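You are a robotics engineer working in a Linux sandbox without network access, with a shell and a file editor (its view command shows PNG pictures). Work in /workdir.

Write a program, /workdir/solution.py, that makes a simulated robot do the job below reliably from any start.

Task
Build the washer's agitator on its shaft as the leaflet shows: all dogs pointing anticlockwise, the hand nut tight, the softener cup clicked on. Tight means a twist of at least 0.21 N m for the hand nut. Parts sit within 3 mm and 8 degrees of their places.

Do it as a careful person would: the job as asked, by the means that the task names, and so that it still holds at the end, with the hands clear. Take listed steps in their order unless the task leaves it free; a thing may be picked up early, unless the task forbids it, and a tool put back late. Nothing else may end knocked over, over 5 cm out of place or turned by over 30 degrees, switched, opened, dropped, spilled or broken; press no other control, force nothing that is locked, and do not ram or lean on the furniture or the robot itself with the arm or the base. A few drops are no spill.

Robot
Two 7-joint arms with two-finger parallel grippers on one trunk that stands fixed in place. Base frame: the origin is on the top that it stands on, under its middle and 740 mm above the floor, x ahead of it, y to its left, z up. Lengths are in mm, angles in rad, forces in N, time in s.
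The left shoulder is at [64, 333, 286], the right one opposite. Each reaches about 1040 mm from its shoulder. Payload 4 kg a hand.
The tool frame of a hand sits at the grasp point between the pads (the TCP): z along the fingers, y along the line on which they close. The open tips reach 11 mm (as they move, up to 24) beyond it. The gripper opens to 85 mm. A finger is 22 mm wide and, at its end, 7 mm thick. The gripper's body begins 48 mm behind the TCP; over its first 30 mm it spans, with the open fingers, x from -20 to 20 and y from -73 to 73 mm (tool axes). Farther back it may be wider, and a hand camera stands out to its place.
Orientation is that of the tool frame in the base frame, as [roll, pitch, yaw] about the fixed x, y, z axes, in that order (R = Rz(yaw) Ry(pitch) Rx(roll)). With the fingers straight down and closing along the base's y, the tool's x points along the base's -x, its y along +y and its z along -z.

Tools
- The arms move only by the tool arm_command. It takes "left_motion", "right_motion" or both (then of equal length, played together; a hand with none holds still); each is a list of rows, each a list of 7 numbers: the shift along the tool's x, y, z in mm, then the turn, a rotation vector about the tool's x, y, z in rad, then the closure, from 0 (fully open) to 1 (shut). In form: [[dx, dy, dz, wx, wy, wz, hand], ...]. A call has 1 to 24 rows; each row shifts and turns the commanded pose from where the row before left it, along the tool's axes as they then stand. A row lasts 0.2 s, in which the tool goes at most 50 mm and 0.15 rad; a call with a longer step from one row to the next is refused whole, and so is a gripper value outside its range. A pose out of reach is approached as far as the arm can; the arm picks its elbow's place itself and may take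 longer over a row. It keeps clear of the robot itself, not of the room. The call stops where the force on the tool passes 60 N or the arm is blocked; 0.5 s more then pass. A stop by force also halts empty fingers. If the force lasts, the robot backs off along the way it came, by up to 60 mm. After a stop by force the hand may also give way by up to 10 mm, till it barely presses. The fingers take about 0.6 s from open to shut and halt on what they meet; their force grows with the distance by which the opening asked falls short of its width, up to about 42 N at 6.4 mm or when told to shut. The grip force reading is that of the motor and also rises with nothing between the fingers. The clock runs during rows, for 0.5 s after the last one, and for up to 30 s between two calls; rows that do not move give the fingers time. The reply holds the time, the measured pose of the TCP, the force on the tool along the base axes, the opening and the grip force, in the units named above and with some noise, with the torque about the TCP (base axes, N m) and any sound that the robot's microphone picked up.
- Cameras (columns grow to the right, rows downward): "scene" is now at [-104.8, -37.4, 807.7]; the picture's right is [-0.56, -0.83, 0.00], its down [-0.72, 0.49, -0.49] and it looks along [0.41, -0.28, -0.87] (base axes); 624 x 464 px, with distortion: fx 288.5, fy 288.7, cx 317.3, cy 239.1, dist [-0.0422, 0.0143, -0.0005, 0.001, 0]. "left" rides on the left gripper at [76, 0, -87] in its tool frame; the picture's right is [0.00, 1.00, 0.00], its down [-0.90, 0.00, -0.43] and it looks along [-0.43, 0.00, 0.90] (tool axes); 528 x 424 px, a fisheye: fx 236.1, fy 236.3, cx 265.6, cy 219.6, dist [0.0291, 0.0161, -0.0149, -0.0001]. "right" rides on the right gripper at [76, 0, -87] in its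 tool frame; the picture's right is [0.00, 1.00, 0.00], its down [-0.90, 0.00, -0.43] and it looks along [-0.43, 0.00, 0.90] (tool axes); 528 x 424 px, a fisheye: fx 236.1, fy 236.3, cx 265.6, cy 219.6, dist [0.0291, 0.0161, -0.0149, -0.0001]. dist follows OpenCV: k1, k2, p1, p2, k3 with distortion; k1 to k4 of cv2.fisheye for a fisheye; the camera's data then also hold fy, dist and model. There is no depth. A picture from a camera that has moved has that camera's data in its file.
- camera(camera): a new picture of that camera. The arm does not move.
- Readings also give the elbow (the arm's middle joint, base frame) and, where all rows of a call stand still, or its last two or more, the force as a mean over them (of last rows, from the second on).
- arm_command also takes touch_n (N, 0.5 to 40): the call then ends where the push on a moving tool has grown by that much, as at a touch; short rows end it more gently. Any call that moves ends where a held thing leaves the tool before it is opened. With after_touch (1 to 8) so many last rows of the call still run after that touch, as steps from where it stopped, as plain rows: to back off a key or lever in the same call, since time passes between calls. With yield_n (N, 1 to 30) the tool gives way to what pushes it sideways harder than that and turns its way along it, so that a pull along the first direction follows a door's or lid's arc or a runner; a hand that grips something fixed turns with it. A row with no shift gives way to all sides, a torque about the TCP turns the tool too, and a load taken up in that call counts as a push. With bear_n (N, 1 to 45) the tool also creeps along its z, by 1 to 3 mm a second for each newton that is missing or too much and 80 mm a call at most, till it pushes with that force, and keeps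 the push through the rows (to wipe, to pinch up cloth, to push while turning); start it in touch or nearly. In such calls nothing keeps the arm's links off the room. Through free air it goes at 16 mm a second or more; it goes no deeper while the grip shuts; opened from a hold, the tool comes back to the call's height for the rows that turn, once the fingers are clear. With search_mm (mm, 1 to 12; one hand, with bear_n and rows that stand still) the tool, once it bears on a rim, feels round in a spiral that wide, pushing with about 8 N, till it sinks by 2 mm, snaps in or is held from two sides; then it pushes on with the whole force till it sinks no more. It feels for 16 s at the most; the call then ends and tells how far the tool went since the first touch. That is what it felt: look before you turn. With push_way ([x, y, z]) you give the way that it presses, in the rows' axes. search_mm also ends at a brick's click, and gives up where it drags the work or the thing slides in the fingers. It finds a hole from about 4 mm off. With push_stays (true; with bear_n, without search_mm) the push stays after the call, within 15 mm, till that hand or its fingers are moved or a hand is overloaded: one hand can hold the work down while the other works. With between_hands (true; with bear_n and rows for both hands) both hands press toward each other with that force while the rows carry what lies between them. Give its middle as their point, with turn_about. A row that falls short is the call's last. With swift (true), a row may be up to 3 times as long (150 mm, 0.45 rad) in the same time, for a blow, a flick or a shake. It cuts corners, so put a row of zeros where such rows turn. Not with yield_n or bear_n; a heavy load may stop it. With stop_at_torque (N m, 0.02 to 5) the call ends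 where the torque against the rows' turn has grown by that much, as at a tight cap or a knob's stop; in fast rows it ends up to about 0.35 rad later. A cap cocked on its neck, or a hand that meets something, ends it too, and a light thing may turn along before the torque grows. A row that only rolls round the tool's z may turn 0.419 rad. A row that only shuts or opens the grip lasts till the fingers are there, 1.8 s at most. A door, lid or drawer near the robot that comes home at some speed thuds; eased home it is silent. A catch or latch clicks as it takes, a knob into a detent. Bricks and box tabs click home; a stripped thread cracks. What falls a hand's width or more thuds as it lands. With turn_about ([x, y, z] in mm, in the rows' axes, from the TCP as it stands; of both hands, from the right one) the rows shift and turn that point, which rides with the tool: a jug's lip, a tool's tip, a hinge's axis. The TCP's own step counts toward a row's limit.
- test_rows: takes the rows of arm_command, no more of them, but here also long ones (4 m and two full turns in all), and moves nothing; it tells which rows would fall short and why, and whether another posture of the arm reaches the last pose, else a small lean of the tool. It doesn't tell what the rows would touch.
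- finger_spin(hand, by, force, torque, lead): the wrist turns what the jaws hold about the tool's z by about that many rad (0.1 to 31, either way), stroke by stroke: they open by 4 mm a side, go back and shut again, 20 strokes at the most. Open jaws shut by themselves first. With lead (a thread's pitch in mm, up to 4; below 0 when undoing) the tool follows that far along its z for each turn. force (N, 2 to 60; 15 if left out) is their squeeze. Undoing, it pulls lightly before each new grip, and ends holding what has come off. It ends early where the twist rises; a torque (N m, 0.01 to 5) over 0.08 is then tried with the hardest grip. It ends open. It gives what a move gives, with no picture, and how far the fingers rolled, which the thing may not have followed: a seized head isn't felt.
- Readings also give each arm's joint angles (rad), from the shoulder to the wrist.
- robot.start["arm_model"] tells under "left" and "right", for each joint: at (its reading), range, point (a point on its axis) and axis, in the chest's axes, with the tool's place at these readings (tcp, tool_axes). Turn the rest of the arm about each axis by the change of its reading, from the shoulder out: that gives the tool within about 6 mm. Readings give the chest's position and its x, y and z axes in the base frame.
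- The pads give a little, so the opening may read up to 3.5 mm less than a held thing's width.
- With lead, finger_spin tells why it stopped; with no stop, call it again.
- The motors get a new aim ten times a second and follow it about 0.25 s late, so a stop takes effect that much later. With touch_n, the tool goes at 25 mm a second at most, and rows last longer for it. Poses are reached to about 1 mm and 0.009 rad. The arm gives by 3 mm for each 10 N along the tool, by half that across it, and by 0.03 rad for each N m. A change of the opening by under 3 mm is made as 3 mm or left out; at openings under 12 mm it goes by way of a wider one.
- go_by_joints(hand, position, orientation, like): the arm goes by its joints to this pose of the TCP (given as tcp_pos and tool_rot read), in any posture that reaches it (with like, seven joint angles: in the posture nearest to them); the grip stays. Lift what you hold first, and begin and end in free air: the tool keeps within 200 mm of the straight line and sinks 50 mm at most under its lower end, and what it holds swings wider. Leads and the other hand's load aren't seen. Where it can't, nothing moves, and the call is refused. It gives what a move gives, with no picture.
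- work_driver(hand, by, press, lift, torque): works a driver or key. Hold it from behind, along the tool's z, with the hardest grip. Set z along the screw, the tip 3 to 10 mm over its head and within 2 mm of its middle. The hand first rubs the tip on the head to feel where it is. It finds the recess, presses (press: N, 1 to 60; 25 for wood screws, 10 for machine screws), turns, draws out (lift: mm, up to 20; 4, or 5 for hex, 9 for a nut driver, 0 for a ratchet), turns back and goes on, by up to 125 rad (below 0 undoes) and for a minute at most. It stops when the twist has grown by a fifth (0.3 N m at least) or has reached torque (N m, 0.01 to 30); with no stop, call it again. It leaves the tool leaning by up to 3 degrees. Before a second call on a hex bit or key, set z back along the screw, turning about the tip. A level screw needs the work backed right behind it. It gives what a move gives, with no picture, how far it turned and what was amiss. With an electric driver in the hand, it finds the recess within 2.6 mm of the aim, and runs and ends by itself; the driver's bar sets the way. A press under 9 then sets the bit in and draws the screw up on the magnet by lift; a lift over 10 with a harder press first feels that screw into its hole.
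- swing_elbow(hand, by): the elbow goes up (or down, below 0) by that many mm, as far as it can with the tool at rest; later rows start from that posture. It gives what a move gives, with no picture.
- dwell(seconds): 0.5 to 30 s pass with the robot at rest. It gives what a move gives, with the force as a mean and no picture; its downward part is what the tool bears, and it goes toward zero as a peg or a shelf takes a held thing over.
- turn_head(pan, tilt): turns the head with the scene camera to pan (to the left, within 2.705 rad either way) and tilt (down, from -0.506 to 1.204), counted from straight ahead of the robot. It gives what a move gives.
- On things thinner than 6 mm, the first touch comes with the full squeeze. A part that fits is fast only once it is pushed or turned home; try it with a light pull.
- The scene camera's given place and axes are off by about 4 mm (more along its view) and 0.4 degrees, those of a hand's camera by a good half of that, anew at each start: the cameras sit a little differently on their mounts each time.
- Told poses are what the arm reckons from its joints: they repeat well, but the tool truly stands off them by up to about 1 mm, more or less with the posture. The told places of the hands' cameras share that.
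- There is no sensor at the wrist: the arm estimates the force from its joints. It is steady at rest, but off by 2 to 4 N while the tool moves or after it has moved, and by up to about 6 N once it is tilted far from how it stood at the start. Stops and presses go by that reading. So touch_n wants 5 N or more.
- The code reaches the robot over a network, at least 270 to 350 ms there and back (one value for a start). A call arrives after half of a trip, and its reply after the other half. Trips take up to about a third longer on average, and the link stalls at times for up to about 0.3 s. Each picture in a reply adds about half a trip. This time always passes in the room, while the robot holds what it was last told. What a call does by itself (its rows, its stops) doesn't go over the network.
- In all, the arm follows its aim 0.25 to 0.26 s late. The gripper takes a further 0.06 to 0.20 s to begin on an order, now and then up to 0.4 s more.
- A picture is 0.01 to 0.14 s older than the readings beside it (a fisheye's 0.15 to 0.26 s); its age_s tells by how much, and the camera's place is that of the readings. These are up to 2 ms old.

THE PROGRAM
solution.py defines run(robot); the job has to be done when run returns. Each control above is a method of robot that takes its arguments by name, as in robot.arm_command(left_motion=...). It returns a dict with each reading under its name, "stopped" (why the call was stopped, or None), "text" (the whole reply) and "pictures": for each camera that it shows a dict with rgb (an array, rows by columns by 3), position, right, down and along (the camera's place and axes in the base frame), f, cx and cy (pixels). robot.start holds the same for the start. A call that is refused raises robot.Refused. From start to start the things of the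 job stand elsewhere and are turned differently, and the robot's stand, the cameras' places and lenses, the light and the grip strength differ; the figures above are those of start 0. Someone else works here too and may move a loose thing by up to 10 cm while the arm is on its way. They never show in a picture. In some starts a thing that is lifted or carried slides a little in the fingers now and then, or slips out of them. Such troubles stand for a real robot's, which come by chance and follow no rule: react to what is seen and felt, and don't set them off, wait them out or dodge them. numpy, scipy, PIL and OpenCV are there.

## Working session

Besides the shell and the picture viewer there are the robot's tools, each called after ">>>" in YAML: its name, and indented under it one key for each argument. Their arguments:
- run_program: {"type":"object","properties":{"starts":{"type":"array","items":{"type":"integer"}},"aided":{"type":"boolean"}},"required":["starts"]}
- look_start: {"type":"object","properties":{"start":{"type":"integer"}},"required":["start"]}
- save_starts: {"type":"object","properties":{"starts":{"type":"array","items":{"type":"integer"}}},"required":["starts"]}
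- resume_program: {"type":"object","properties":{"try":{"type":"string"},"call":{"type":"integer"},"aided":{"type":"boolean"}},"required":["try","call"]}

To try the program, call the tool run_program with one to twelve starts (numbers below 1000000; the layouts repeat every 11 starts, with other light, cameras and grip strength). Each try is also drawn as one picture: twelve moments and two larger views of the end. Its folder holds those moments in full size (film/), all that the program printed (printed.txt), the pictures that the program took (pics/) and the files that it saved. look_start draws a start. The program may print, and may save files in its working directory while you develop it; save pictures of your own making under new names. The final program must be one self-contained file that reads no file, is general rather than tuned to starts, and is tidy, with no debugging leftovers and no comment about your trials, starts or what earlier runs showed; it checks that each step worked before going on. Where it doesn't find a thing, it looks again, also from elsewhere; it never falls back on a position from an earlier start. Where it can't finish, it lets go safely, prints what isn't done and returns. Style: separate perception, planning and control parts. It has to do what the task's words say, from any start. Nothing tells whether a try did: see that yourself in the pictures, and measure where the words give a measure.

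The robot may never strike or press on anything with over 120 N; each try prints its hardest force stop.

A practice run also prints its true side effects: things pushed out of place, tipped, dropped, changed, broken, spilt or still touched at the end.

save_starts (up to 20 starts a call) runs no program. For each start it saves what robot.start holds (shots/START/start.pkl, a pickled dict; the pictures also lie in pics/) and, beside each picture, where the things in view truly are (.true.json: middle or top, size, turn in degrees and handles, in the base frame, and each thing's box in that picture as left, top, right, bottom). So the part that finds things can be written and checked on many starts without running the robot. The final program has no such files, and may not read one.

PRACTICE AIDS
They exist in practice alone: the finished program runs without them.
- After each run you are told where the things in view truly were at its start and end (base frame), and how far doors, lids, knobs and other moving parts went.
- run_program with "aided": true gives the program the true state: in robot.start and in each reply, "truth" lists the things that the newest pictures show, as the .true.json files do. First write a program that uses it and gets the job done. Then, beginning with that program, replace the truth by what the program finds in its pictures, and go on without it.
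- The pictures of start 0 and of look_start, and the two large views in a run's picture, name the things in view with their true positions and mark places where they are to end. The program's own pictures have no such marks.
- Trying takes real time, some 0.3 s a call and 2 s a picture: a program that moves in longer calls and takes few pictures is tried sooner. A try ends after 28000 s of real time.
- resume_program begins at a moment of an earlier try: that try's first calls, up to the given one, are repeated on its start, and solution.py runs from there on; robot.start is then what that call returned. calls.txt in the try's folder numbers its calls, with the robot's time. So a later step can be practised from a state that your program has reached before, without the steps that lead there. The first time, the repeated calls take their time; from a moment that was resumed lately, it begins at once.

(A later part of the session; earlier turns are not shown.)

>>> run_program:
  starts: [44,51,50]
  aided: true

```text
start 44: the program ran to its end; ended at 2192 s after 944 calls; force stops 0; side effects: none; picture: runs/035_start44/film.png
truly, at the start (base frame, mm): vaned base middle [171.0, -612.0, 83.0], turned 70.0 degrees; thrust ring middle [323.0, -410.0, 4.0], turned 33.0 degrees; spiral auger middle [165.0, -35.0, 47.0], turned 94.0 degrees; drive cam middle [321.0, -46.0, 12.0], turned 97.0 degrees; agitator dog middle [68.0, 118.0, 9.0], turned 15.0 degrees; agitator dog middle [386.0, -222.0, 9.0], turned -106.0 degrees; agitator dog middle [311.0, 223.0, 9.0], turned 51.0 degrees; agitator dog middle [416.0, -110.0, 9.0], turned -92.0 degrees; dog retainer middle [378.0, -551.0, 8.0], turned -159.0 degrees; hand nut middle [401.0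, -276.0, 9.0], turned -53.0 degrees; softener cup middle [417.0, 99.0, 48.0], turned 148.0 degrees
truly, at the end (base frame, mm): vaned base middle [200.0, -250.0, 95.0], turned 180.0 degrees; thrust ring middle [200.0, -249.0, 93.0], turned 103.0 degrees; spiral auger middle [200.0, -250.0, 144.0], turned 65.0 degrees; drive cam middle [201.0, -251.0, 189.0], turned 90.0 degrees; agitator dog middle [208.0, -282.0, 192.0], turned -89.0 degrees; agitator dog middle [193.0, -219.0, 192.0], turned 89.0 degrees; agitator dog middle [232.0, -243.0, 192.0], turned -1.0 degrees; agitator dog middle [169.0, -258.0, 192.0], turned 179.0 degrees; dog retainer middle [201.0, -250.0, 209.0], turned -101.0 degrees; hand nut middle [200.0, -250.0, 226.0], turned -139.0 degrees; softener cup middle [200.0, -250.0, 232.0], turned 133.0 degrees
The agitator is built.
calls 944

start 51: the program ran to its end; ended at 1768 s after 814 calls; force stops 0; side effects: agitator dog on the floor; picture: runs/035_start51/film.png
truly, at the start (base frame, mm): vaned base middle [182.0, -548.0, 83.0], turned 146.0 degrees; thrust ring middle [391.0, -313.0, 4.0], turned 47.0 degrees; spiral auger middle [193.0, 15.0, 47.0], turned 82.0 degrees; drive cam middle [408.0, 29.0, 12.0], turned -17.0 degrees; agitator dog middle [358.0, -75.0, 9.0], turned -13.0 degrees; agitator dog middle [355.0, 164.0, 9.0], turned 73.0 degrees; agitator dog middle [209.0, 170.0, 9.0], turned 32.0 degrees; agitator dog middle [393.0, 227.0, 9.0], turned 38.0 degrees; dog retainer middle [396.0, -447.0, 8.0], turned 124.0 degrees; hand nut middle [314.0, 41.0, 9.0], turned 133.0 degrees; softener cup middle [114.0, 170.0, 48.0], turned -19.0 degrees
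truly, at the end (base frame, mm): vaned base middle [200.0, -250.0, 95.0], turned -90.0 degrees; spiral auger middle [200.0, -250.0, 144.0], turned 36.0 degrees; drive cam middle [201.0, -250.0, 189.0], turned 0.0 degrees; agitator dog middle [169.0, -257.0, 192.0], turned -179.0 degrees; agitator dog middle [232.0, -242.0, 192.0], turned -1.0 degrees; agitator dog middle [207.0, -282.0, 192.0], turned -92.0 degrees; dog retainer middle [396.0, -447.0, 8.0], turned 124.0 degrees; hand nut middle [314.0, 41.0, 9.0], turned 133.0 degrees; softener cup middle [114.0, 170.0, 48.0], turned -19.0 degrees
Trying again: the part slipped out of the fingers.
Trying again: the part slipped out of the fingers.
Trying again: the arm was stopped on its way.
Trying again: the part slipped out of the fingers.
Stopped: the dog was not found where it can be taken. Not mounted: dog, retainer, hand nut, softener cup.
calls 814

start 50: the program ran to its end; ended at 1635 s after 841 calls; force stops 0; side effects: none; picture: runs/035_start50/film.png
truly, at the start (base frame, mm): vaned base middle [197.0, -617.0, 83.0], turned -38.0 degrees; thrust ring middle [399.0, -327.0, 4.0], turned 79.0 degrees; spiral auger middle [60.0, 146.0, 47.0], turned 24.0 degrees; drive cam middle [312.0, -41.0, 12.0], turned -152.0 degrees; agitator dog middle [393.0, -179.0, 9.0], turned -138.0 degrees; agitator dog middle [406.0, -39.0, 9.0], turned -32.0 degrees; agitator dog middle [379.0, -224.0, 9.0], turned 121.0 degrees; agitator dog middle [318.0, 133.0, 9.0], turned -94.0 degrees; dog retainer middle [406.0, -446.0, 8.0], turned -12.0 degrees; hand nut middle [82.0, -74.0, 9.0], turned -141.0 degrees; softener cup middle [221.0, 105.0, 48.0], turned -10.0 degrees
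truly, at the end (base frame, mm): vaned base middle [200.0, -250.0, 95.0], turned 90.0 degrees; thrust ring middle [201.0, -250.0, 93.0], turned 103.0 degrees; spiral auger middle [201.0, -250.0, 144.0], turned -35.0 degrees; drive cam middle [200.0, -250.0, 189.0], turned 179.0 degrees; agitator dog middle [355.0, 18.0, 9.0], turned 144.0 degrees; agitator dog middle [194.0, -218.0, 192.0], turned 84.0 degrees; agitator dog middle [193.0, -39.0, 9.0], turned 19.0 degrees; agitator dog middle [207.0, -283.0, 192.0], turned -95.0 degrees; dog retainer middle [406.0, -446.0, 8.0], turned -12.0 degrees; hand nut middle [82.0, -74.0, 9.0], turned -141.0 degrees; softener cup middle [221.0, 105.0, 48.0], turned -10.0 degrees
Trying again: the part slipped out of the fingers.
Trying again: the dog is not seen in its seat.
Trying again: the fingers met something on the way to the dog.
Trying again: the fingers met something on the way to the dog.
Trying again: the fingers met something on the way to the dog.
Trying again: the fingers met something on the way to the dog.
Trying again: the dog is not seen in its seat.
Trying again: the dog is not seen in its seat.
Trying again: the fingers met something on the way to the dog.
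Trying again: the fingers met something on the way to the dog.
Trying again: the fingers met something on the way to the dog.
Trying again: the fingers met something on the way to the dog.
Trying again: the fingers met something on the way to the dog.
Trying again: the fingers met something on the way to the dog.
Trying again: the fingers met something on the way to the dog.
Trying again: the fingers met something on the way to the dog.
Trying again: the fingers met something on the way to the dog.
Stopped: the dog could not be mounted. Not mounted: dog, dog, dog, retainer, hand nut, softener cup.
calls 841
```

```bash
cd /workdir; for s in 44 51 50; do echo == $s; grep -v '^    ' runs/035_start$s/trace.txt | grep -v '^carry\|^searched\|^recheck None' | sed -n '/^set down/,$p' | sed 's/array//g; s/np.float64//g' | cut -c1-150 | head -90; done
```

```text
== 44
set down [186. -23.  14.] [-67, 0]
LAID (([170. , -20. ,   5.3]), ([-0.99, -0.17,  0.  ]))
set down [300.   7.  14.] [-67, 0]
LAID (([290. ,  20. ,   4.7]), ([ 0.97, -0.25, -0.  ]))
set down [ 243. -556.   14.] [-67, 0]
LAID (([ 250. , -540. ,    5.3]), ([-0.99, -0.17,  0.  ]))
set down [344. -51.  14.] [-67, 0]
LAID (([330. , -40. ,   4.7]), ([ 0.97, -0.25, -0.  ]))
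LAYING DONE
examined dog [170.0, -20.0, 5.0] 3 (([168.5, -15.1,   5.3]), ([-0.99, -0.17,  0.  ]), (0.69), [129])
approach dog right [167.7 -18.7  25.8] -103 10 18 109.7 False
close-up (([168.8, -15. ,   5.3]), ([-0.99, -0.17, -0.  ]), (0.83)) [(182, [-1.0, -0.2, -0.0]), (172, [1.0, -0.3, -0.0])]
set down [ 326. -468.   22.] [-67, 79]
examined dog [290.0, 20.0, 5.0] 3 (([288.6,  18.4,   4.7]), ([ 0.97, -0.25, -0.  ]), (0.59), [90])
approach dog right [293.   12.6  23.7] -51 10 27.5 49.8 False
close-up (([288.6,  18.6,   4.7]), ([ 0.97, -0.25, -0.  ]), (0.61)) [(130, [1.0, -0.3, -0.0])]
set down [186.  51.  22.] [-67, 13]
examined dog [250.0, -540.0, 5.0] 3 (([ 251.8, -541.1,    6.6]), ([-0.98, -0.07,  0.21]), (0.7), [86])
approach dog right [ 247.8 -539.6   22.3] 162 0 18 110.2 False
close-up (([ 252.2, -541.1,    5.3]), ([-0.99, -0.17,  0.  ]), (0.66)) [(138, [-1.0, -0.2, 0.0]), (133, [1.0, -0.3, -0.0])]
set down [ 206. -579.   25.] [-67, 89]
examined dog [330.0, -40.0, 5.0] 3 (([326.1, -39.4,   4.7]), ([ 0.97, -0.25, -0.  ]), (0.59), [124])
approach dog right [331.7 -44.   23.7] -37 10 27.5 49.4 False
close-up (([326.2, -39.2,   4.7]), ([ 0.97, -0.25,  0.  ]), (0.75)) [(190, [1.0, -0.3, 0.0]), (86, [-1.0, -0.2, -0.0])]
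set down [247. -27.  21.] [-67, 13]
examined dog [310.0, -480.0, 17.0] 3 (([ 321.2, -471.9,    7.9]), ([-0.99, -0.01, -0.11]), (0.7), [95])
approach dog right [ 318.9 -468.8   22.5] 125 0 27.5 53.5 False
close-up (([ 321. , -471.5,    4.7]), ([ 0.97, -0.25, -0.  ]), (0.62)) [(148, [1.0, -0.3, -0.0]), (101, [-1.0, -0.0, -0.1])]
set down [264.  68.  22.] [-67, 13]
examined dog [170.0, 60.0, 9.0] 3 (([173. ,  57.5,   9. ]), ([-0.,  0.,  1.]), (0.76), [106])
approach dog right [171.1  50.5  34.5] 75 0 13 0.0 True
grip dog [ 0.21 -0.13 34.5 ] 89.5 0.73 moved [-0.45  0.17]
lowered dog [ 0.3 -0.5 -0.4] 182.6 True
confirm dog [1. 0. 1.] -1.1 0.95
examined dog [190.0, -580.0, 17.0] 3 (([ 183.2, -580.2,    5.3]), ([-0.99, -0.17, -0.  ]), (0.62), [115])
approach dog right [ 175.8 -580.5   24.3] -177 10 18 106.6 False
close-up (([ 183.4, -580.3,    5.3]), ([-0.99, -0.17, -0.  ]), (0.76)) [(172, [-1.0, -0.2, -0.0]), (165, [1.0, -0.3, -0.0])]
set down [345. -51.  26.] [-67, 79]
examined dog [254.0, 78.0, 9.0] 3 (([252.9,  78. ,   9. ]), ([0., 0., 1.]), (0.74), [94])
approach dog right [250.   71.3  34.5] 67 0 13 0.0 True
grip dog [-0.44 -0.14 34.9 ] 90.3 0.77 moved [-0.5 -0.2]
lowered dog [ 0.4  0.3 -0.5] 182.5 True
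confirm dog [-0.   0.  -0.1] -0.0 1.0
examined dog [234.0, -23.0, 9.0] 3 (([233.2, -21.6,   9. ]), ([-0.,  0.,  1.]), (0.75), [128])
approach dog right [232.4 -28.8  34.5] 83 0 13 0.4 True
grip dog [-0.55 -0.04 34.8 ] 90.5 0.75 moved [-0.31 -0.35]
lowered dog [ 0.3  0.2 -0.4] 182.6 True
confirm dog [0.4 0.  1. ] -0.3 1.0
examined dog [334.0, -40.0, 17.0] 3 (([340. , -46.8,   4.7]), ([ 0.97, -0.25, -0.  ]), (0.72), [110])
approach dog right [335.4 -52.4  23.7] -127 10 27.5 51.0 False
close-up (([340.3, -46.8,   4.7]), ([ 0.97, -0.25, -0.  ]), (0.62)) [(136, [1.0, -0.3, -0.0]), (107, [-1.0, -0.0, -0.2])]
set down [262. -63.  21.] [-67, 13]
examined dog [270.0, -80.0, 9.0] 3 (([268.8, -77.2,   9. ]), ([-0., -0.,  1.]), (0.69), [124])
approach dog right [274.4 -72.6  34.5] 40 0 13 0.2 True
grip dog [-3.00e-02 -1.00e-02  3.45e+01] -89.6 0.96 moved [-0.74 -0.1 ]
lowered dog [-0.2  0.7 -0. ] 183.0 True
confirm dog [ 0.2  0.2 -0.9] -0.4 1.0
dog check (([ 0.4, -0.7, -0. ]), 1.8, 1.0) -90
dog check (([ 0.4, -0.4,  1.2]), -0.7, 1.0) 0
dog check (([-0. , -1.2, -0.3]), -0.2, 1.0) 180
dog check (([ 0.5, -0. , -0.1]), -0.8, 1.0) 90
approach retainer right [ 378.1 -551.5   29.7] -30 0 24 0.1 True
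grip retainer [-0.62 -0.1  28.9 ] -30.2 0.86 moved [-0.69  0.51]
lowered retainer [ 0.  -0.1 14.1] 215.6 False
lowered retainer [-0.   0.1 -0.6] 200.9 True
confirm retainer [ 0.4 -0.  -0. ] 0.0 0.66
set down [ 320. -556.   24.] [-67, 0]
LAID (([ 330., -540.,   16.]), ([ 1., -0.,  0.]))
LAYING DONE
examined hand nut [330.0, -540.0, 16.0] 3 (([ 332.7, -542.7,   16. ]), ([-1.,  0.,  0.]), (0.64), [96])
approach hand nut right [ 328.4 -550.    29.7] -121 10 31 45.4 False
close-up (([ 332.6, -542.6,   16. ]), ([-1.,  0., -0.]), (0.75)) [(147, [-1.0, 0.0, -0.0])]
set down [ 332. -431.   21.] [-67, 13]
examined hand nut [330.0, -420.0, 9.0] 3 (([ 329.8, -421.6,    8.5]), ([ 0., -0.,  1.]), (0.92), [180])
approach hand nut right [ 329.8 -421.6   27.7] -15 0 31 0.1 True
grip hand nut [-0.64 -0.24 27.2 ] -14.8 0.91 moved [-0.62  0.23]
lowered hand nut [-0.2 -0.   7. ] 224.5 False
spin 17.453 False
spin 12.566 False
spin 8.36 True
confirm hand nut [ 0.9  0.1 -0.2] 0.0 0.87
approach softener cup right [418.   98.5  99.2] 45 0 36 0.1 True
grip softener cup [ 0.19  0.15 98.4 ] 44.9 0.77 moved [-0.04  0.07]
lowered softener cup [0.1 0.3 1.2] 185.2 True
confirm softener cup [0.2 0.  1.1] 0.0 0.8
== 51
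set down [207. -24.  14.] [-67, 0]
LAID (([190. , -20. ,   5.3]), ([-0.99, -0.17, -0.  ]))
LAID None
LAID None
set down [344. -51.  15.] [-67, 0]
LAID (([330. , -40. ,   4.7]), ([ 0.97, -0.25,  0.  ]))
LAYING DONE
examined dog [392.0, 227.0, 9.0] 3 (([391.9, 227.2,   9. ]), ([0., 0., 1.]), (0.9), [169])
approach dog right [396.3 221.4  34.5] 127 0 13 1.2 True
grip dog [-0.51 -0.19 35.5 ] 90.1 0.6 moved [ 0.54 -0.22]
SETBACK the part slipped out of the fingers
examined dog [395.0, 179.0, 0.0] 3 (([392.3, 182.8,   5.3]), ([-0.99, -0.17,  0.  ]), (0.72), [132])
approach dog right [396.4 189.   24.3] 56 10 18 104.7 False
close-up (([392.5, 182.6,   5.3]), ([-0.99, -0.17, -0.  ]), (0.8)) [(161, [-1.0, -0.2, -0.0]), (128, [1.0, -0.3, 0.0])]
set down [342. 148.  26.] [-67, 79]
examined dog [208.0, 170.0, 9.0] 3 (([208.2, 169.6,   9. ]), ([0., 0., 1.]), (0.98), [198])
approach dog right [212.1 163.5  34.5] 122 0 13 11.3 True
grip dog [-0.16 -0.1  34.7 ] 88.6 0.75 moved [-0.48 -0.12]
SETBACK the part slipped out of the fingers
examined dog [324.0, -162.0, 0.0] 3 (([ 391.3, -101.3,    5.3]), ([-0.99, -0.17,  0.  ]), (0.59), [111])
approach dog right [401.7 -99.7  25. ] 9 30 18 100.4 False
close-up (([ 391.2, -101.3,    5.3]), ([-0.99, -0.17,  0.  ]), (0.74)) [(167, [-1.0, -0.2, 0.0]), (164, [1.0, -0.3, 0.0])]
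set down [288. 167.  21.] [-67, 59]
examined dog [186.0, -13.0, 5.0] 3 (([186.5, -12.2,   5.3]), ([-0.99, -0.17, -0.  ]), (0.81), [121])
approach dog left [184.  -18.6  25.1] -111 20 18 111.3 False
close-up (([186.6, -12.2,   5.3]), ([-0.99, -0.17, -0.  ]), (0.68)) [(89, [-1.0, -0.2, -0.0])]
set down [309. 107.  22.] [-67, 69]
SETBACK the arm was stopped on its way
examined dog [283.0, 110.0, 0.0] 3 (([341.5, 153.5,   4.7]), ([ 0.97, -0.25,  0.  ]), (0.98), [158])
approach dog right [336.4 148.4  23.7] -133 10 27.5 50.9 False
close-up (([341.5, 153.3,   4.7]), ([ 0.97, -0.25, -0.  ]), (0.84)) [(186, [1.0, -0.3, -0.0]), (137, [-1.0, -0.2, 0.0])]
set down [402. 106.  21.] [-67, 13]
examined dog [325.0, -37.0, 5.0] 3 (([325.2, -37.8,   4.7]), ([ 0.97, -0.25, -0.  ]), (0.72), [138])
approach dog right [330.9 -42.3  23.7] -36 10 27.5 49.4 False
close-up (([325.3, -37.7,   4.7]), ([ 0.97, -0.25,  0.  ]), (0.82)) [(197, [1.0, -0.3, 0.0]), (94, [-1.0, -0.2, -0.0])]
set down [268. -42.  21.] [-67, 13]
examined dog [270.0, 180.0, 17.0] 3 (([271.6, 178. ,   4.7]), ([ 0.97, -0.25, -0.  ]), (0.9), [166])
approach dog right [267.  172.5  23.7] -128 10 27.5 50.8 False
close-up (([271.8, 177.9,   4.7]), ([ 0.97, -0.25, -0.  ]), (0.84)) [(212, [1.0, -0.3, -0.0]), (105, [-1.0, 0.0, 0.1])]
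set down [398. -56.  21.] [-67, 13]
SETBACK the part slipped out of the fingers
examined dog [385.0, -47.0, 0.0] 3 None
examined dog [390.0, 120.0, 9.0] 3 (([391.6, 118.1,   9. ]), ([ 0., -0.,  1.]), (0.8), [162])
approach dog right [387.3 112.2  34.5] 54 0 13 0.0 True
grip dog [ 0.26 -0.1  35.2 ] 91.0 0.92 moved [-0.22  0.36]
recheck (([-0.3,  0.1,  0.7]), ([ -0.1,  -0. , -10.5]))
lowered dog [ 0.8  0.  -1. ] 182.0 True
confirm dog [-1.  -0.3 -0.6] -1.1 0.98
examined dog [250.0, -40.0, 9.0] 3 (([251.9, -40.2,   9. ]), ([-0.,  0.,  1.]), (0.91), [195])
approach dog right [252.7 -47.4  34.5] 97 0 13 0.7 True
grip dog [-1.04 -0.26 34.7 ] 91.1 0.69 moved [-0.15 -0.28]
lowered dog [ 0.6 -0.1  0. ] 183.0 True
confirm dog [-0.4 -0.2 -0.9] 0.3 1.0
examined dog [319.0, 131.0, 9.0] 3 (([321.4, 136. ,   4.7]), ([ 0.97, -0.25, -0.  ]), (0.74), [97])
approach dog right [325.6 130.2  23.7] -52 10 27.5 49.9 False
close-up (([321.4, 136.3,   4.7]), ([ 0.97, -0.25, -0.  ]), (0.76)) [(153, [1.0, -0.3, -0.0]), (96, [-1.0, -0.0, -0.2])]
set down [207. -25.  21.] [-67, 13]
examined dog [190.0, -20.0, 9.0] 3 (([193.1, -21.2,   9. ]), ([-0.,  0.,  1.]), (0.96), [203])
approach dog right [193.5 -28.4  34.5] 93 0 13 0.5 True
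grip dog [-0.33 -0.19 34.4 ] 89.1 0.75 moved [-0.11 -0.22]
lowered dog [0.1 0.8 0.4] 183.4 True
confirm dog [ 0.5  0.3 -0.2] 1.7 1.0
examined dog [472.0, -185.0, 10.0] 3 None
examined dog [472.0, 65.0, 10.0] 3 None
== 50
set down [207. -40.  15.] [-67, 0]
LAID (([190. , -40. ,   5.3]), ([-0.99, -0.17, -0.  ]))
LAID None
set down [ 287. -517.   15.] [-67, 0]
LAID (([ 290. , -500. ,    5.3]), ([-0.99, -0.17,  0.  ]))
set down [305. -28.  14.] [-67, 0]
LAID (([290. , -20. ,   4.7]), ([ 0.97, -0.25,  0.  ]))
LAYING DONE
examined dog [318.0, 132.0, 9.0] 3 (([317.8, 132.3,   9. ]), ([-0., -0.,  1.]), (0.89), [168])
approach dog right [310.5 132.8  34.5] -4 0 13 1.1 True
grip dog [-0.41  0.1  34.6 ] 91.3 0.77 moved [-0.02  0.25]
lowered dog [ 0.4  0.  -0.5] 182.5 True
confirm dog [ 0.2  0.  -0.1] 0.1 1.0
examined dog [290.0, -500.0, 5.0] 3 (([ 295.4, -501. ,    6.8]), ([-0.96, -0.1 ,  0.26]), (0.69), [85])
approach dog right [ 291.1 -500.3   22.6] 173 0 18 109.4 False
close-up (([ 295.4, -501. ,    5.3]), ([-0.99, -0.17, -0.  ]), (0.58)) [(131, [-1.0, -0.2, -0.0]), (121, [1.0, -0.3, 0.0])]
set down [363. -49.  25.] [-67, 89]
examined dog [188.0, -35.0, 5.0] 3 (([189.7, -32.9,   5.3]), ([-0.99, -0.17, -0.  ]), (0.62), [117])
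approach dog right [188.8 -40.3  24.3] -97 10 18 107.5 False
close-up (([190.2, -32.8,   4.7]), ([ 0.97, -0.25,  0.  ]), (0.76)) [(123, [1.0, -0.3, 0.0]), (123, [-1.0, -0.2, 0.0])]
set down [ 248. -556.   22.] [-67, 23]
SETBACK the part slipped out of the fingers
examined dog [324.0, -190.0, 0.0] 3 (([ 390.6, -172.2,    5.3]), ([-0.99, -0.17, -0.  ]), (0.57), [97])
approach dog right [ 389.7 -182.7   25. ] -95 30 18 102.0 False
close-up (([ 390.7, -171.8,    5.3]), ([-0.99, -0.17,  0.  ]), (0.69)) [(131, [-1.0, -0.2, 0.0]), (130, [1.0, -0.3, -0.0])]
set down [ 380. -340.   20.] [-67, 59]
examined dog [284.0, -15.0, 9.0] 3 (([284.6, -15. ,   4.7]), ([ 0.97, -0.25,  0.  ]), (0.64), [128])
approach dog right [289.4 -20.5  23.7] -47 10 27.5 49.7 False
close-up (([284.5, -14.9,   4.7]), ([ 0.97, -0.25,  0.  ]), (0.68)) [(160, [1.0, -0.3, 0.0]), (91, [-1.0, -0.1, -0.2])]
set down [ 395. -262.   21.] [-67, 13]
examined dog [347.0, -38.0, 17.0] 3 (([343.8, -34.9,   5.3]), ([-0.99, -0.17, -0.  ]), (0.66), [131])
approach dog right [337.8 -30.5  24.3] 143 10 18 106.3 False
close-up (([343.7, -35. ,   4.7]), ([ 0.97, -0.25, -0.  ]), (0.73)) [(179, [1.0, -0.3, -0.0]), (174, [-1.0, -0.2, -0.0])]
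set down [361.   5.  23.] [-67, 13]
examined dog [370.0, -360.0, 17.0] 3 (([ 372.5, -354.4,    7.2]), ([-0.93,  0.34,  0.11]), (0.65), [82])
approach dog right [ 376.3 -356.    21.2] -28 0 27.5 43.8 False
close-up (([ 372. , -354.1,    4.7]), ([ 0.97, -0.25,  0.  ]), (0.64)) [(156, [1.0, -0.3, 0.0]), (95, [-1.0, -0.0, -0.1])]
set down [208. -40.  22.] [-67, 13]
examined dog [390.0, -280.0, 9.0] 3 (([ 390.5, -276.7,    9. ]), ([-0.,  0.,  1.]), (0.82), [179])
approach dog right [ 397.8 -276.7   34.5] 0 0 13 0.2 True
grip dog [-5.30e-01 -3.00e-02  3.49e+01] -89.7 0.98 moved [-0.52  0.33]
recheck (([-0.2,  0. ,  0.2]), ([-0., -0., -5.]))
lowered dog [ 0.5  0.5 -0.2] 182.8 True
confirm dog [ 0.1 -0.2 -0.6] 5.4 1.0
SETBACK the dog is not seen in its seat
confirm dog [ 0.8  0.1 -0.1] 5.5 1.0
take again dog [ 0.   0.  -0.1] 5.5
SETBACK the fingers met something on the way to the dog
confirm dog [ 0.6 -0.1 -0.2] 5.2 1.0
take again dog [ 0.   0.  -0.2] 5.2
SETBACK the fingers met something on the way to the dog
confirm dog [ 0.9 -0.  -0.2] 4.9 1.0
take again dog [ 0.   0.  -0.2] 4.9
SETBACK the fingers met something on the way to the dog
confirm dog [ 0.6 -0.1 -0.2] 4.9 1.0
take again dog [ 0.   0.  -0.2] 4.9
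SETBACK the fingers met something on the way to the dog
confirm dog [0.7 0.1 0. ] 4.9 1.0
take again dog [0. 0. 0.] 4.9
lowered dog [ 0.5  0.4 -0.1] 182.9 True
confirm dog [ 0.4  1.4 -1.6] -4.6 0.98
SETBACK the dog is not seen in its seat
confirm dog [ 1.2  1.3 -0.3] -4.7 1.0
take again dog [ 0.   0.  -0.3] -4.7
lowered dog [ 0.5  0.5 -0.4] 182.6 True
confirm dog [ 0.3  0.3 -1.6] -4.3 0.98
SETBACK the dog is not seen in its seat
confirm dog [ 1.3  0.3 -0.2] -4.8 1.0
take again dog [ 0.   0.  -0.2] -4.8
SETBACK the fingers met something on the way to the dog
confirm dog [ 1.3  0.7 -0.3] -5.1 1.0
take again dog [ 0.   0.  -0.3] -5.1
SETBACK the fingers met something on the way to the dog
confirm dog [ 1.3  0.5 -0.5] -5.2 1.0
take again dog [ 0.   0.  -0.5] -5.2
SETBACK the fingers met something on the way to the dog
confirm dog [ 1.6  0.7 -0.3] -5.0 1.0
take again dog [ 0.   0.  -0.3] -5.0
SETBACK the fingers met something on the way to the dog
confirm dog [ 1.2  0.7 -0.3] -4.9 1.0
take again dog [ 0.   0.  -0.3] -4.9
SETBACK the fingers met something on the way to the dog
confirm dog [ 1.3  0.2 -0.1] -4.9 1.0
take again dog [ 0.   0.  -0.1] -4.9
SETBACK the fingers met something on the way to the dog
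confirm dog [ 1.3  0.6 -0.4] -5.2 1.0
take again dog [ 0.   0.  -0.4] -5.2
SETBACK the fingers met something on the way to the dog
confirm dog [ 1.4  0.7 -0.2] -5.0 1.0
take again dog [ 0.   0.  -0.2] -5.0
```

```bash
cd /workdir; wc -l src/*; cat dev/build.sh; cat src/0_debug.py src/1_geometry.py src/2_parts.py
```

```text
   28 src/0_debug.py
  153 src/1_geometry.py
  295 src/2_parts.py
  513 src/3_perception.py
  309 src/4_planning.py
  125 src/5_control.py
  533 src/6_job.py
 1956 total
#!/bin/bash
# dev build: with trace notes; $1 = optional experiment file
cd /workdir; cat src/1_*.py src/2_*.py src/3_*.py src/4_*.py src/5_*.py src/6_*.py > solution.py; printf '\n\n' >> solution.py
[ -n "$1" ] && cat dev/$1 >> solution.py
cat src/0_debug.py >> solution.py
python3 -c "import ast;ast.parse(open('/workdir/solution.py').read())" && python3 -m pyflakes solution.py 2>/dev/null; wc -l solution.py
CALLS = [0]
CALL_LIMIT = 1300
def note(*words):
    with open("trace.txt", "a") as f: print(*words, file=f)
def trace(arm, tag=""):
    r = arm.reading; h = arm.side
    extra = [l for l in r['text'].split('\n') if not l.startswith(('left', 'right', 'chest', 'head', 't:', 'truth'))]
    note('   ', CALLS[0], h[0], r['t'], r[h + '_tcp_pos'], r[h + '_tool_rot'], 'F', r[h + '_contact_force'], 'w', r[h + '_grip_width'], r[h + '_grasp_force'], 'q', [round(q, 1) for q in r[h + '_joint angles']], tag or '', *[e[:110] for e in extra])
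def trace_look(arm, view):
    import pickle
    with open("looks.pkl", "ab") as f: pickle.dump(dict(call=CALLS[0], side=arm.side, tool=view.tool, mount=arm.mount, width=arm.width, gains=view.gains, truth=LAST.get('truth')), f)
    note('    look', CALLS[0])
LAST = {}
class DevLimit(BaseException): pass
class Counted:
    def __init__(self, robot): self._robot = robot; self.start = robot.start; self.Refused = robot.Refused
    def __getattr__(self, name):
        def call(**kw):
            CALLS[0] += 1
            if CALLS[0] > CALL_LIMIT: raise DevLimit()
            r = getattr(self._robot, name)(**kw); LAST.clear(); LAST.update(r); return r
        return call
if 'run' in globals():
    _run = run
    def run(robot):
        try: _run(Counted(robot))
        except DevLimit: print("DEV LIMIT")
        print("calls", CALLS[0])
"""Builds the washer's agitator on its shaft, in the leaflet's order.

The file has six sections: geometry, the parts' shapes, perception, planning, control and the job.
Lengths are in mm and angles in rad. A pose is a 4 x 4 matrix, in the base frame unless named otherwise.
"""
import collections
import functools
import itertools
import math
from dataclasses import dataclass

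import cv2
import numpy as np
from scipy import ndimage
from scipy.spatial import ConvexHull
from scipy.spatial.transform import Rotation

# ======================================================================================================
# Geometry
# ======================================================================================================

UP = np.array([0.0, 0.0, 1.0])
TURN = 2 * math.pi
DEG = math.pi / 180


def pose_of(position=(0, 0, 0), rotvec=(0, 0, 0)):
    pose = np.eye(4)
    pose[:3, :3] = cv2.Rodrigues(np.array(rotvec, float))[0]
    pose[:3, 3] = position
    return pose


def pose_from_axes(position, axes):
    """The pose whose x, y and z axes are the given three, squared up."""
    u, _, vt = np.linalg.svd(np.array(axes, float).T)
    pose = pose_of(position)
    pose[:3, :3] = u @ vt
    return pose


def upright(x, y, z, yaw=0.0):
    return pose_of((x, y, z), (0, 0, yaw))


def tool_down(position, heading, lean=0.0):
    """Fingers down and the camera toward heading; a lean swings the wrist toward the camera's side."""
    return upright(*position, heading) @ pose_of(rotvec=(math.pi, 0, 0)) @ pose_of(rotvec=(0, -lean, 0))


def inverse(pose):
    return np.linalg.inv(pose)


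def apply(pose, points):
    return np.asarray(points, float) @ pose[:3, :3].T + pose[:3, 3]


def shifted(pose, shift):
    return pose_of(shift) @ pose


def raised(pose, height):
    return shifted(pose, UP * height)


def nudged(pose, change, about):
    """pose after a shift change[:3] and a turn change[3:], both taken in the frame about."""
    return about @ pose_of(change[:3], change[3:6]) @ inverse(about) @ pose


def yaw_of(pose):
    return math.atan2(pose[1, 0], pose[0, 0])


def lean_of(tool):
    return -math.asin(tool[2, 0])


def tilt_of(pose):
    return math.acos(np.clip(pose[2, 2], -1, 1))


def turn_between(a, b):
    """Rotation vector from pose a to pose b, in a's axes."""
    return Rotation.from_matrix(a[:3, :3].T @ b[:3, :3]).as_rotvec()


def steps_between(a, b, length, angle=0.14):
    """Evenly spaced poses on the straight way from a to b, the last being b."""
    shift, turn = b[:3, 3] - a[:3, 3], turn_between(a, b)
    count = max(1, math.ceil(np.linalg.norm(shift) / length), math.ceil(np.linalg.norm(turn) / angle))
    return [shifted(a, share * shift) @ pose_of(rotvec=share * turn) for share in np.arange(1, count + 1) / count]


def wrap(angle, period=TURN):
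    return (angle + period / 2) % period - period / 2


def direction(angle):
    return np.array([math.cos(angle), math.sin(angle), 0.0])


def apart(a, b):
    """Level distance between two poses."""
    return float(np.hypot(*(a[:2, 3] - b[:2, 3])))


def circle(radius, count=48, centre=(0, 0)):
    angles = (np.arange(count) + 0.5) * TURN / count
    return np.c_[np.cos(angles), np.sin(angles)] * radius / math.cos(math.pi / count) + centre


def rectangle(x0, x1, y0, y1):
    return np.array([[x1, y0], [x1, y1], [x0, y1], [x0, y0]], float)


def square(half):
    return rectangle(-half, half, -half, half)


def side_normals(outline):
    """Outward normals of an anticlockwise outline's sides."""
    sides = np.roll(outline, -1, axis=0) - outline
    return np.c_[sides[:, 1], -sides[:, 0], np.zeros(len(sides))] / np.linalg.norm(sides, axis=1)[:, None]


class Prism:
    """A convex outline drawn out along z."""

    def __init__(self, outline, low, high):
        self.outline, self.low, self.high = outline, low, high
        walls = side_normals(outline)
        self.normals = np.vstack([walls, UP, -UP])
        self.offsets = np.r_[(walls[:, :2] * outline).sum(1), high, -low]
        self.corners = np.vstack([np.c_[outline, np.full(len(outline), z)] for z in (low, high)])

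    def gaps(self, points):
        return (points @ self.normals.T - self.offsets).max(1)

    def crossed(self, eye, points, inset=0.4):
        """Whether each line from eye through a point meets the prism, and whether it does so first."""
        rate = (points - eye) @ self.normals.T
        rate[np.abs(rate) < 1e-9] = 1e-9
        at = (self.offsets - inset - self.normals @ eye) / rate
        enters = np.where(rate < 0, at, 0).max(1)
        met = enters < np.where(rate > 0, at, np.inf).min(1)
        return met, met & (enters < 1)


def cylinder(radius, low, high, count=48):
    return Prism(circle(radius, count), low, high)


# ======================================================================================================
# The parts' shapes. Each has its origin under the middle of its bore.
# ======================================================================================================

# How the colour changes from outside an edge to inside it, as weights on red, green and blue.
LIGHT = np.array([0.58, 0.58, 0.58])
DARK = -LIGHT
BLUE = np.array([-0.7, 0.0, 0.7])
GREEN = np.array([-0.41, 0.82, -0.41])
ORANGE = np.array([0.8, -0.1, -0.6])
TAN = np.array([0.7, 0.1, -0.7])

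# An OUTLINE shows against the background only, a LIP wherever it is a skyline, a MARK on its face.
OUTLINE, LIP, MARK = range(3)


def edge_rows(outline, z, cap, contrast, rule, count=56, wall=1):
    """Samples along an outline at height z: point, tangent, the two faces' normals, contrast, rule."""
    sides = np.roll(outline, -1, axis=0) - outline
    lengths = np.linalg.norm(sides, axis=1)
    rows = []
    for corner, side, length, normal in zip(outline, sides, lengths, side_normals(outline)):
        samples = max(1, round(count * length / lengths.sum()))
        margin = 0.08 if samples > 2 else 0.0
        for share in margin + (1 - 2 * margin) * (np.arange(samples) + 0.5) / samples:
            rows.append([*(corner + share * side), z, *side / length, 0, *UP * cap, *normal * wall,
                         *contrast, rule])
    return rows


def outline_edges(prism, contrast, count=56):
    rows = edge_rows(prism.outline, prism.high, 1, contrast, OUTLINE, count)
    rows += edge_rows(prism.outline, prism.low, -1, contrast, OUTLINE, count)
    walls = side_normals(prism.outline)
    height = prism.high - prism.low
    samples = int(np.clip(height / np.ptp(prism.outline) * 12, 0, 8))
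    for corner, before, after in zip(prism.outline, np.roll(walls, 1, axis=0), walls):
        for share in (np.arange(samples) + 0.5) / max(samples, 1):
            rows.append([*corner, prism.low + share * height, *UP, *before, *after, *contrast, OUTLINE])
    return rows


def mark_edges(outline, z, contrast, cap=1, count=24):
    return edge_rows(outline, z, cap, contrast, MARK, count)


def bore_edges(radius, low, high, contrast):
    return (edge_rows(circle(radius), high, 1, contrast, LIP, wall=-1)
            + edge_rows(circle(radius), low, -1, contrast, LIP, wall=-1))


class Shape:
    """The edges by which a thing is known in a picture, and the solids that hide some of them."""

    def __init__(self, rows, solids=()):
        table = np.array(rows, float)
        self.points, self.tangents, self.face_a, self.face_b, self.contrast = (
            table[:, i:i + 3] for i in range(0, 15, 3))
        self.rule = table[:, 15]
        self.outward = self.face_b + self.face_a * (self.rule != MARK)[:, None]
        self.solids = solids

    def seen_from(self, eye):
        sight = eye - self.points
        front_a, front_b = (sight * self.face_a).sum(1), (sight * self.face_b).sum(1)
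        facing = front_a > 0.2 * np.linalg.norm(sight, axis=1)
        seen = np.flatnonzero(np.where(self.rule == MARK, facing, front_a * front_b < 0))
        for solid in self.solids:
            backed, hidden = solid.crossed(eye, self.points[seen])
            seen = seen[~np.where(self.rule[seen] == OUTLINE, backed, hidden)]
        return seen


@dataclass(frozen=True)
class Pinch:
    """A way to hold a part so as to move it or to turn it over."""
    point: tuple                    # between the pads
    width: float
    line: tuple = None              # on which the pads close; with none, any that is square to the part's axis
    slant: float = 35 * DEG         # how far from level that line may be
    underside: tuple = (0, 0, -1)   # the side that the part is to be set down on; with none, the one it lay on
    cost: float = 0.0


@dataclass(frozen=True, eq=False)
class Part:
    name: str
    shape: Shape
    bulk: tuple         # prisms that enclose it
    colour: str
    spot: tuple         # as a spot in a picture: inner radius, outer radius, height
    symmetry: int       # like positions in a full turn; 0 for a round part
    width: float        # between the pads
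    opening: float      # of the fingers on the way to it
    tips: tuple         # heights of the finger tips on it, the best first
    entry: float        # its height where it meets its guide
    guided: float       # the height under which its guide holds it
    seat: float         # its height in the finished agitator
    pinches: tuple      # for moving it about or standing it up
    rim: float = 0.0    # distance of the grip from its axis
    face: Shape = None  # what shows best on the shaft, if not its whole shape

    @property
    def least_merit(self):
        """Shadows and print can look like a dark part, so it has to fit better."""
        return 0.75 if self.colour == "dark" else 0.55

    @property
    def corners(self):
        return np.vstack([prism.corners for prism in self.bulk])

    @property
    def height(self):
        return max(prism.high for prism in self.bulk)

    @property
    def radius(self):
        return float(np.hypot(*self.corners[:, :2].T).max())

    @property
    def filling(self):
        """Points throughout its bulk."""
        return np.vstack([self.corners * (share, share, 1) for share in (0, 0.35, 0.7, 1)])

    @property
    def middle(self):
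        return (self.corners.min(0) + self.corners.max(0)) / 2

    def resting_faces(self):
        """Outward normals of the faces on which it can lie."""
        planes = ConvexHull(self.corners - self.middle).equations
        normals, offsets = planes[:, :3], planes[:, 3]
        feet = -normals * offsets[:, None]
        return normals[(feet @ normals.T + offsets).max(1) < 1e-6]


PLATE_HALF, PLATE_TOP = 125.0, 12.0
SHOULDER, SHAFT_TOP = 193.5, 231.0
PIN_CIRCLE, PIN_TOP = 31.2, 199.0
THREAD_PITCH, THREAD_START = 1.25, 225.4


def plate_shape():
    slab = Prism(square(PLATE_HALF - 0.3), 0, PLATE_TOP - 0.3)
    rows = outline_edges(slab, BLUE, 100)
    for corner in square(110):
        rows += mark_edges(circle(4.3, 10, corner), PLATE_TOP + 0.5, -BLUE, count=10)
    return Shape(rows, [slab])


def base_part():
    skirt, column = cylinder(105.2, 0, 4, 72), cylinder(21.5, 4, 165)
    rows = outline_edges(skirt, LIGHT) + outline_edges(column, LIGHT)
    rows += mark_edges(square(6.3), 165, DARK, count=32) + mark_edges(square(6.3), 0, DARK, -1)
    bulk = tuple(cylinder(radius, 0, top, 16) for radius, top in ((105, 32), (85, 50), (58, 68), (34, 80), (22, 165)))
    return Part("vaned base", Shape(rows, [skirt, column, cylinder(70, 4, 45, 16)]), bulk, "white", (0, 100, 8), 4,
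                width=43, opening=66, tips=(152,), entry=SHAFT_TOP, guided=25, seat=PLATE_TOP,
                pinches=(Pinch((0, 0, 150), 43),))


def ring_part():
    rows = outline_edges(cylinder(29, 0, 8), DARK) + bore_edges(22.7, 0, 8, DARK)
    return Part("thrust ring", Shape(rows), (cylinder(29, 0, 8, 16),), "dark", (22, 30, 4), 0,
                width=57, opening=72, tips=(2,), entry=177, guided=173, seat=89, pinches=(Pinch((0, 0, 4), 57),))


def auger_part():
    drum, flight = cylinder(46.8, 0, 94), cylinder(63, 8, 68, 24)
    rows = outline_edges(drum, LIGHT) + mark_edges(circle(46.7), 94, LIGHT) + mark_edges(circle(42.8), 94, DARK)
    return Part("auger", Shape(rows, [drum, flight]), (cylinder(64, 0, 70, 16), cylinder(47, 0, 94, 16)),
                "white", (36, 58, 70), 0, width=4.5, opening=20, tips=(76,), entry=177, guided=106, seat=97,
                pinches=(Pinch((0, 0, 84), 4.5),), rim=44.7)


def cam_part():
    disc, hub = cylinder(41.3, 0, 5.8), cylinder(12, 5.8, 24.5)
    rows = outline_edges(disc, TAN) + outline_edges(hub, TAN)
    rows += mark_edges(square(6.3), 24.5, DARK, count=32) + mark_edges(square(6.3), 0, DARK, -1)
    rib = rectangle(20.8, 24, -4, 19.6)
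    for _ in range(4):
        rib = rib[:, ::-1] * (-1, 1)
        rows += mark_edges(rib, 10.8, LIGHT, count=14)
    return Part("drive cam", Shape(rows, [disc, hub]), (cylinder(41.3, 0, 6, 16), cylinder(34, 0, 24.5, 16)),
                "tan", (0, 40, 6), 4, width=24, opening=35, tips=(13.5,), entry=SHAFT_TOP, guided=189, seat=177,
                pinches=(Pinch((0, 0, 20), 24),))


def dog_part():
    head = [6.55 * direction(angle)[:2] for angle in np.linspace(166 * DEG, 369 * DEG, 15)]
    body = Prism(np.array(head + [(3.0, 21.1), (-2.1, 18.0)]), 0, 18)
    rows = outline_edges(body, ORANGE)
    rows += mark_edges(circle(2.8, 16), 18, DARK, count=16) + mark_edges(circle(3.8, 16), 0, DARK, -1, 16)
    face = Shape(mark_edges(body.outline, 18, ORANGE, count=56) + mark_edges(circle(2.8, 16), 18, DARK, count=16))
    # Lying on its front, a dog has its tip on the table, out of the pads' reach: it goes on its back first.
    lengthwise, back = ((1, 7.3, 9), 27.5, (0.14, 0.99, 0), 12 * DEG), (-0.97, 0.25, 0)
    pinches = (Pinch((0, 0, 9), 13, (1, 0, 0)), Pinch(*lengthwise), Pinch(*lengthwise, back, 25),
               Pinch((0, 3, 9), 18, (0, 0, 1), underside=back, cost=25))
    return Part("dog", Shape(rows, [body]), (body,), "orange", (0, 9, 10), 1,
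                width=13, opening=25, tips=(10, 13.5), entry=PIN_TOP, guided=191, seat=183, face=face,
                pinches=pinches)


def retainer_part():
    disc, hub = cylinder(37.9, 0, 3.5), cylinder(12, 3.5, 16)
    rows = outline_edges(disc, GREEN) + outline_edges(hub, GREEN)
    rows += mark_edges(circle(4.4, 20), 16, DARK, count=20) + mark_edges(circle(4.4, 20), 0, DARK, -1, 20)
    return Part("retainer", Shape(rows, [disc, hub]), (cylinder(38, 0, 4, 16), cylinder(12, 0, 16, 16)),
                "green", (0, 36, 4), 0, width=24, opening=38, tips=(5.5,), entry=SHAFT_TOP, guided=211, seat=201.5,
                pinches=(Pinch((0, 0, 11), 24), Pinch((0, 0, 1.8), 75.5)))


def nut_part():
    body = cylinder(16, 4, 17)
    rows = outline_edges(body, DARK) + mark_edges(circle(4.4, 20), 17, DARK, count=20)
    rows += mark_edges(circle(9), 4, TAN, -1)
    return Part("hand nut", Shape(rows, [body]), (cylinder(16, 4, 17, 16), cylinder(9, 0, 4, 16)), "dark", (0, 15, 10), 0,
                width=31, opening=46, tips=(4, 8), entry=SHAFT_TOP, guided=227.5, seat=217.5,
                pinches=(Pinch((0, 0, 10.5), 31), Pinch((0, 0, 8.5), 17, (0, 0, 1), underside=None, cost=25)))


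def cup_part():
    wall, knob = cylinder(51, 0, 77.5), cylinder(18, 77.5, 97)
    rows = outline_edges(wall, BLUE) + outline_edges(knob, BLUE)
    rows += mark_edges(circle(47.8), 77.5, DARK) + mark_edges(circle(16.3), 97, LIGHT)
    return Part("softener cup", Shape(rows, [wall, knob]), (cylinder(51, 0, 78, 16), cylinder(18, 0, 97, 16)),
                "blue", (0, 48, 45), 0, width=36, opening=52, tips=(76,), entry=191, guided=188, seat=184,
                pinches=(Pinch((0, 0, 88), 36),))


PLATE = plate_shape()
SHAFT = Shape(mark_edges(square(6), SHOULDER, -BLUE, count=32))
BASE, RING, AUGER, CAM = base_part(), ring_part(), auger_part(), cam_part()
DOG, RETAINER, NUT, CUP = dog_part(), retainer_part(), nut_part(), cup_part()
LEAFLET_ORDER = (BASE, RING, AUGER, CAM, DOG, DOG, DOG, DOG, RETAINER, NUT, CUP)


@dataclass(eq=False)
class Thing:
    """A part at a pose; merit tells how well a picture bore it out."""
    part: Part
    pose: np.ndarray
    merit: float = 1.0
    seen_from: float = 0.0      # the camera's distance

    @property
    def credit(self):
        return self.merit - self.seen_from / 1000

    @property
    def middle(self):
        return apply(self.pose, self.part.middle)

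    @property
    def bottom(self):
        return float(apply(self.pose, self.part.corners)[:, 2].min())

    @property
    def standing(self):
        """Whether it is the right way up on the bare table."""
        return tilt_of(self.pose) < DEG and abs(self.pose[2, 3]) < 0.5

    def blocks(self):
        return [apply(self.pose, prism.corners) for prism in self.part.bulk]

    def overlaps(self, other):
        """Whether the two would take up the same piece of the table."""
        outlines = [cv2.convexHull(np.vstack(thing.blocks())[:, :2].astype(np.float32)) for thing in (self, other)]
        return cv2.intersectConvexConvex(*outlines)[0] > 0.2 * min(map(cv2.contourArea, outlines))


def finger_reach(width):
    """How far the finger tips stand beyond the TCP at an opening."""
    return math.sqrt(57.5 ** 2 - (width / 2 - 5.7) ** 2) - 33.0


def hand_blocks(width):
    """The fingers, their links and the palm as convex blocks of corners in the tool frame."""
    pad, tip = width / 2, finger_reach(width)
    finger = (11, [(pad, tip), (pad + 7, tip), (pad + 14, tip - 38), (pad, tip - 38)])
    links = (19, [(pad - 1, tip - 38), (pad + 24, tip - 32), (pad + 36, -50), (45, -80), (4, -56)])
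    blocks = [np.array([(x, side * y, z) for x in (-half, half) for y, z in profile])
              for half, profile in (finger, links) for side in (-1, 1)]
    return blocks + [Prism(rectangle(-20, 20, -40, 40), -80, -48).corners]


CAMERA_PLACE = 76, 0, -87
WRIST = 310.0       # from the TCP back to the joint where the hand bends
ARM_FOOT = {"left": (60.0, 330.0), "right": (60.0, -330.0)}
ROBOT_BLOCKS = [prism.corners for prism in (
    cylinder(52, 0, 70, 16), Prism(rectangle(-125, 73, -29, 29), 0, 116), Prism(rectangle(-125, 22, -28, 28), 0, 700),
    *(Prism(circle(50, 16, foot), 0, 240) for foot in ARM_FOOT.values()),
    *(Prism(circle(70, 16, foot), 235, 335) for foot in ARM_FOOT.values()))]
```

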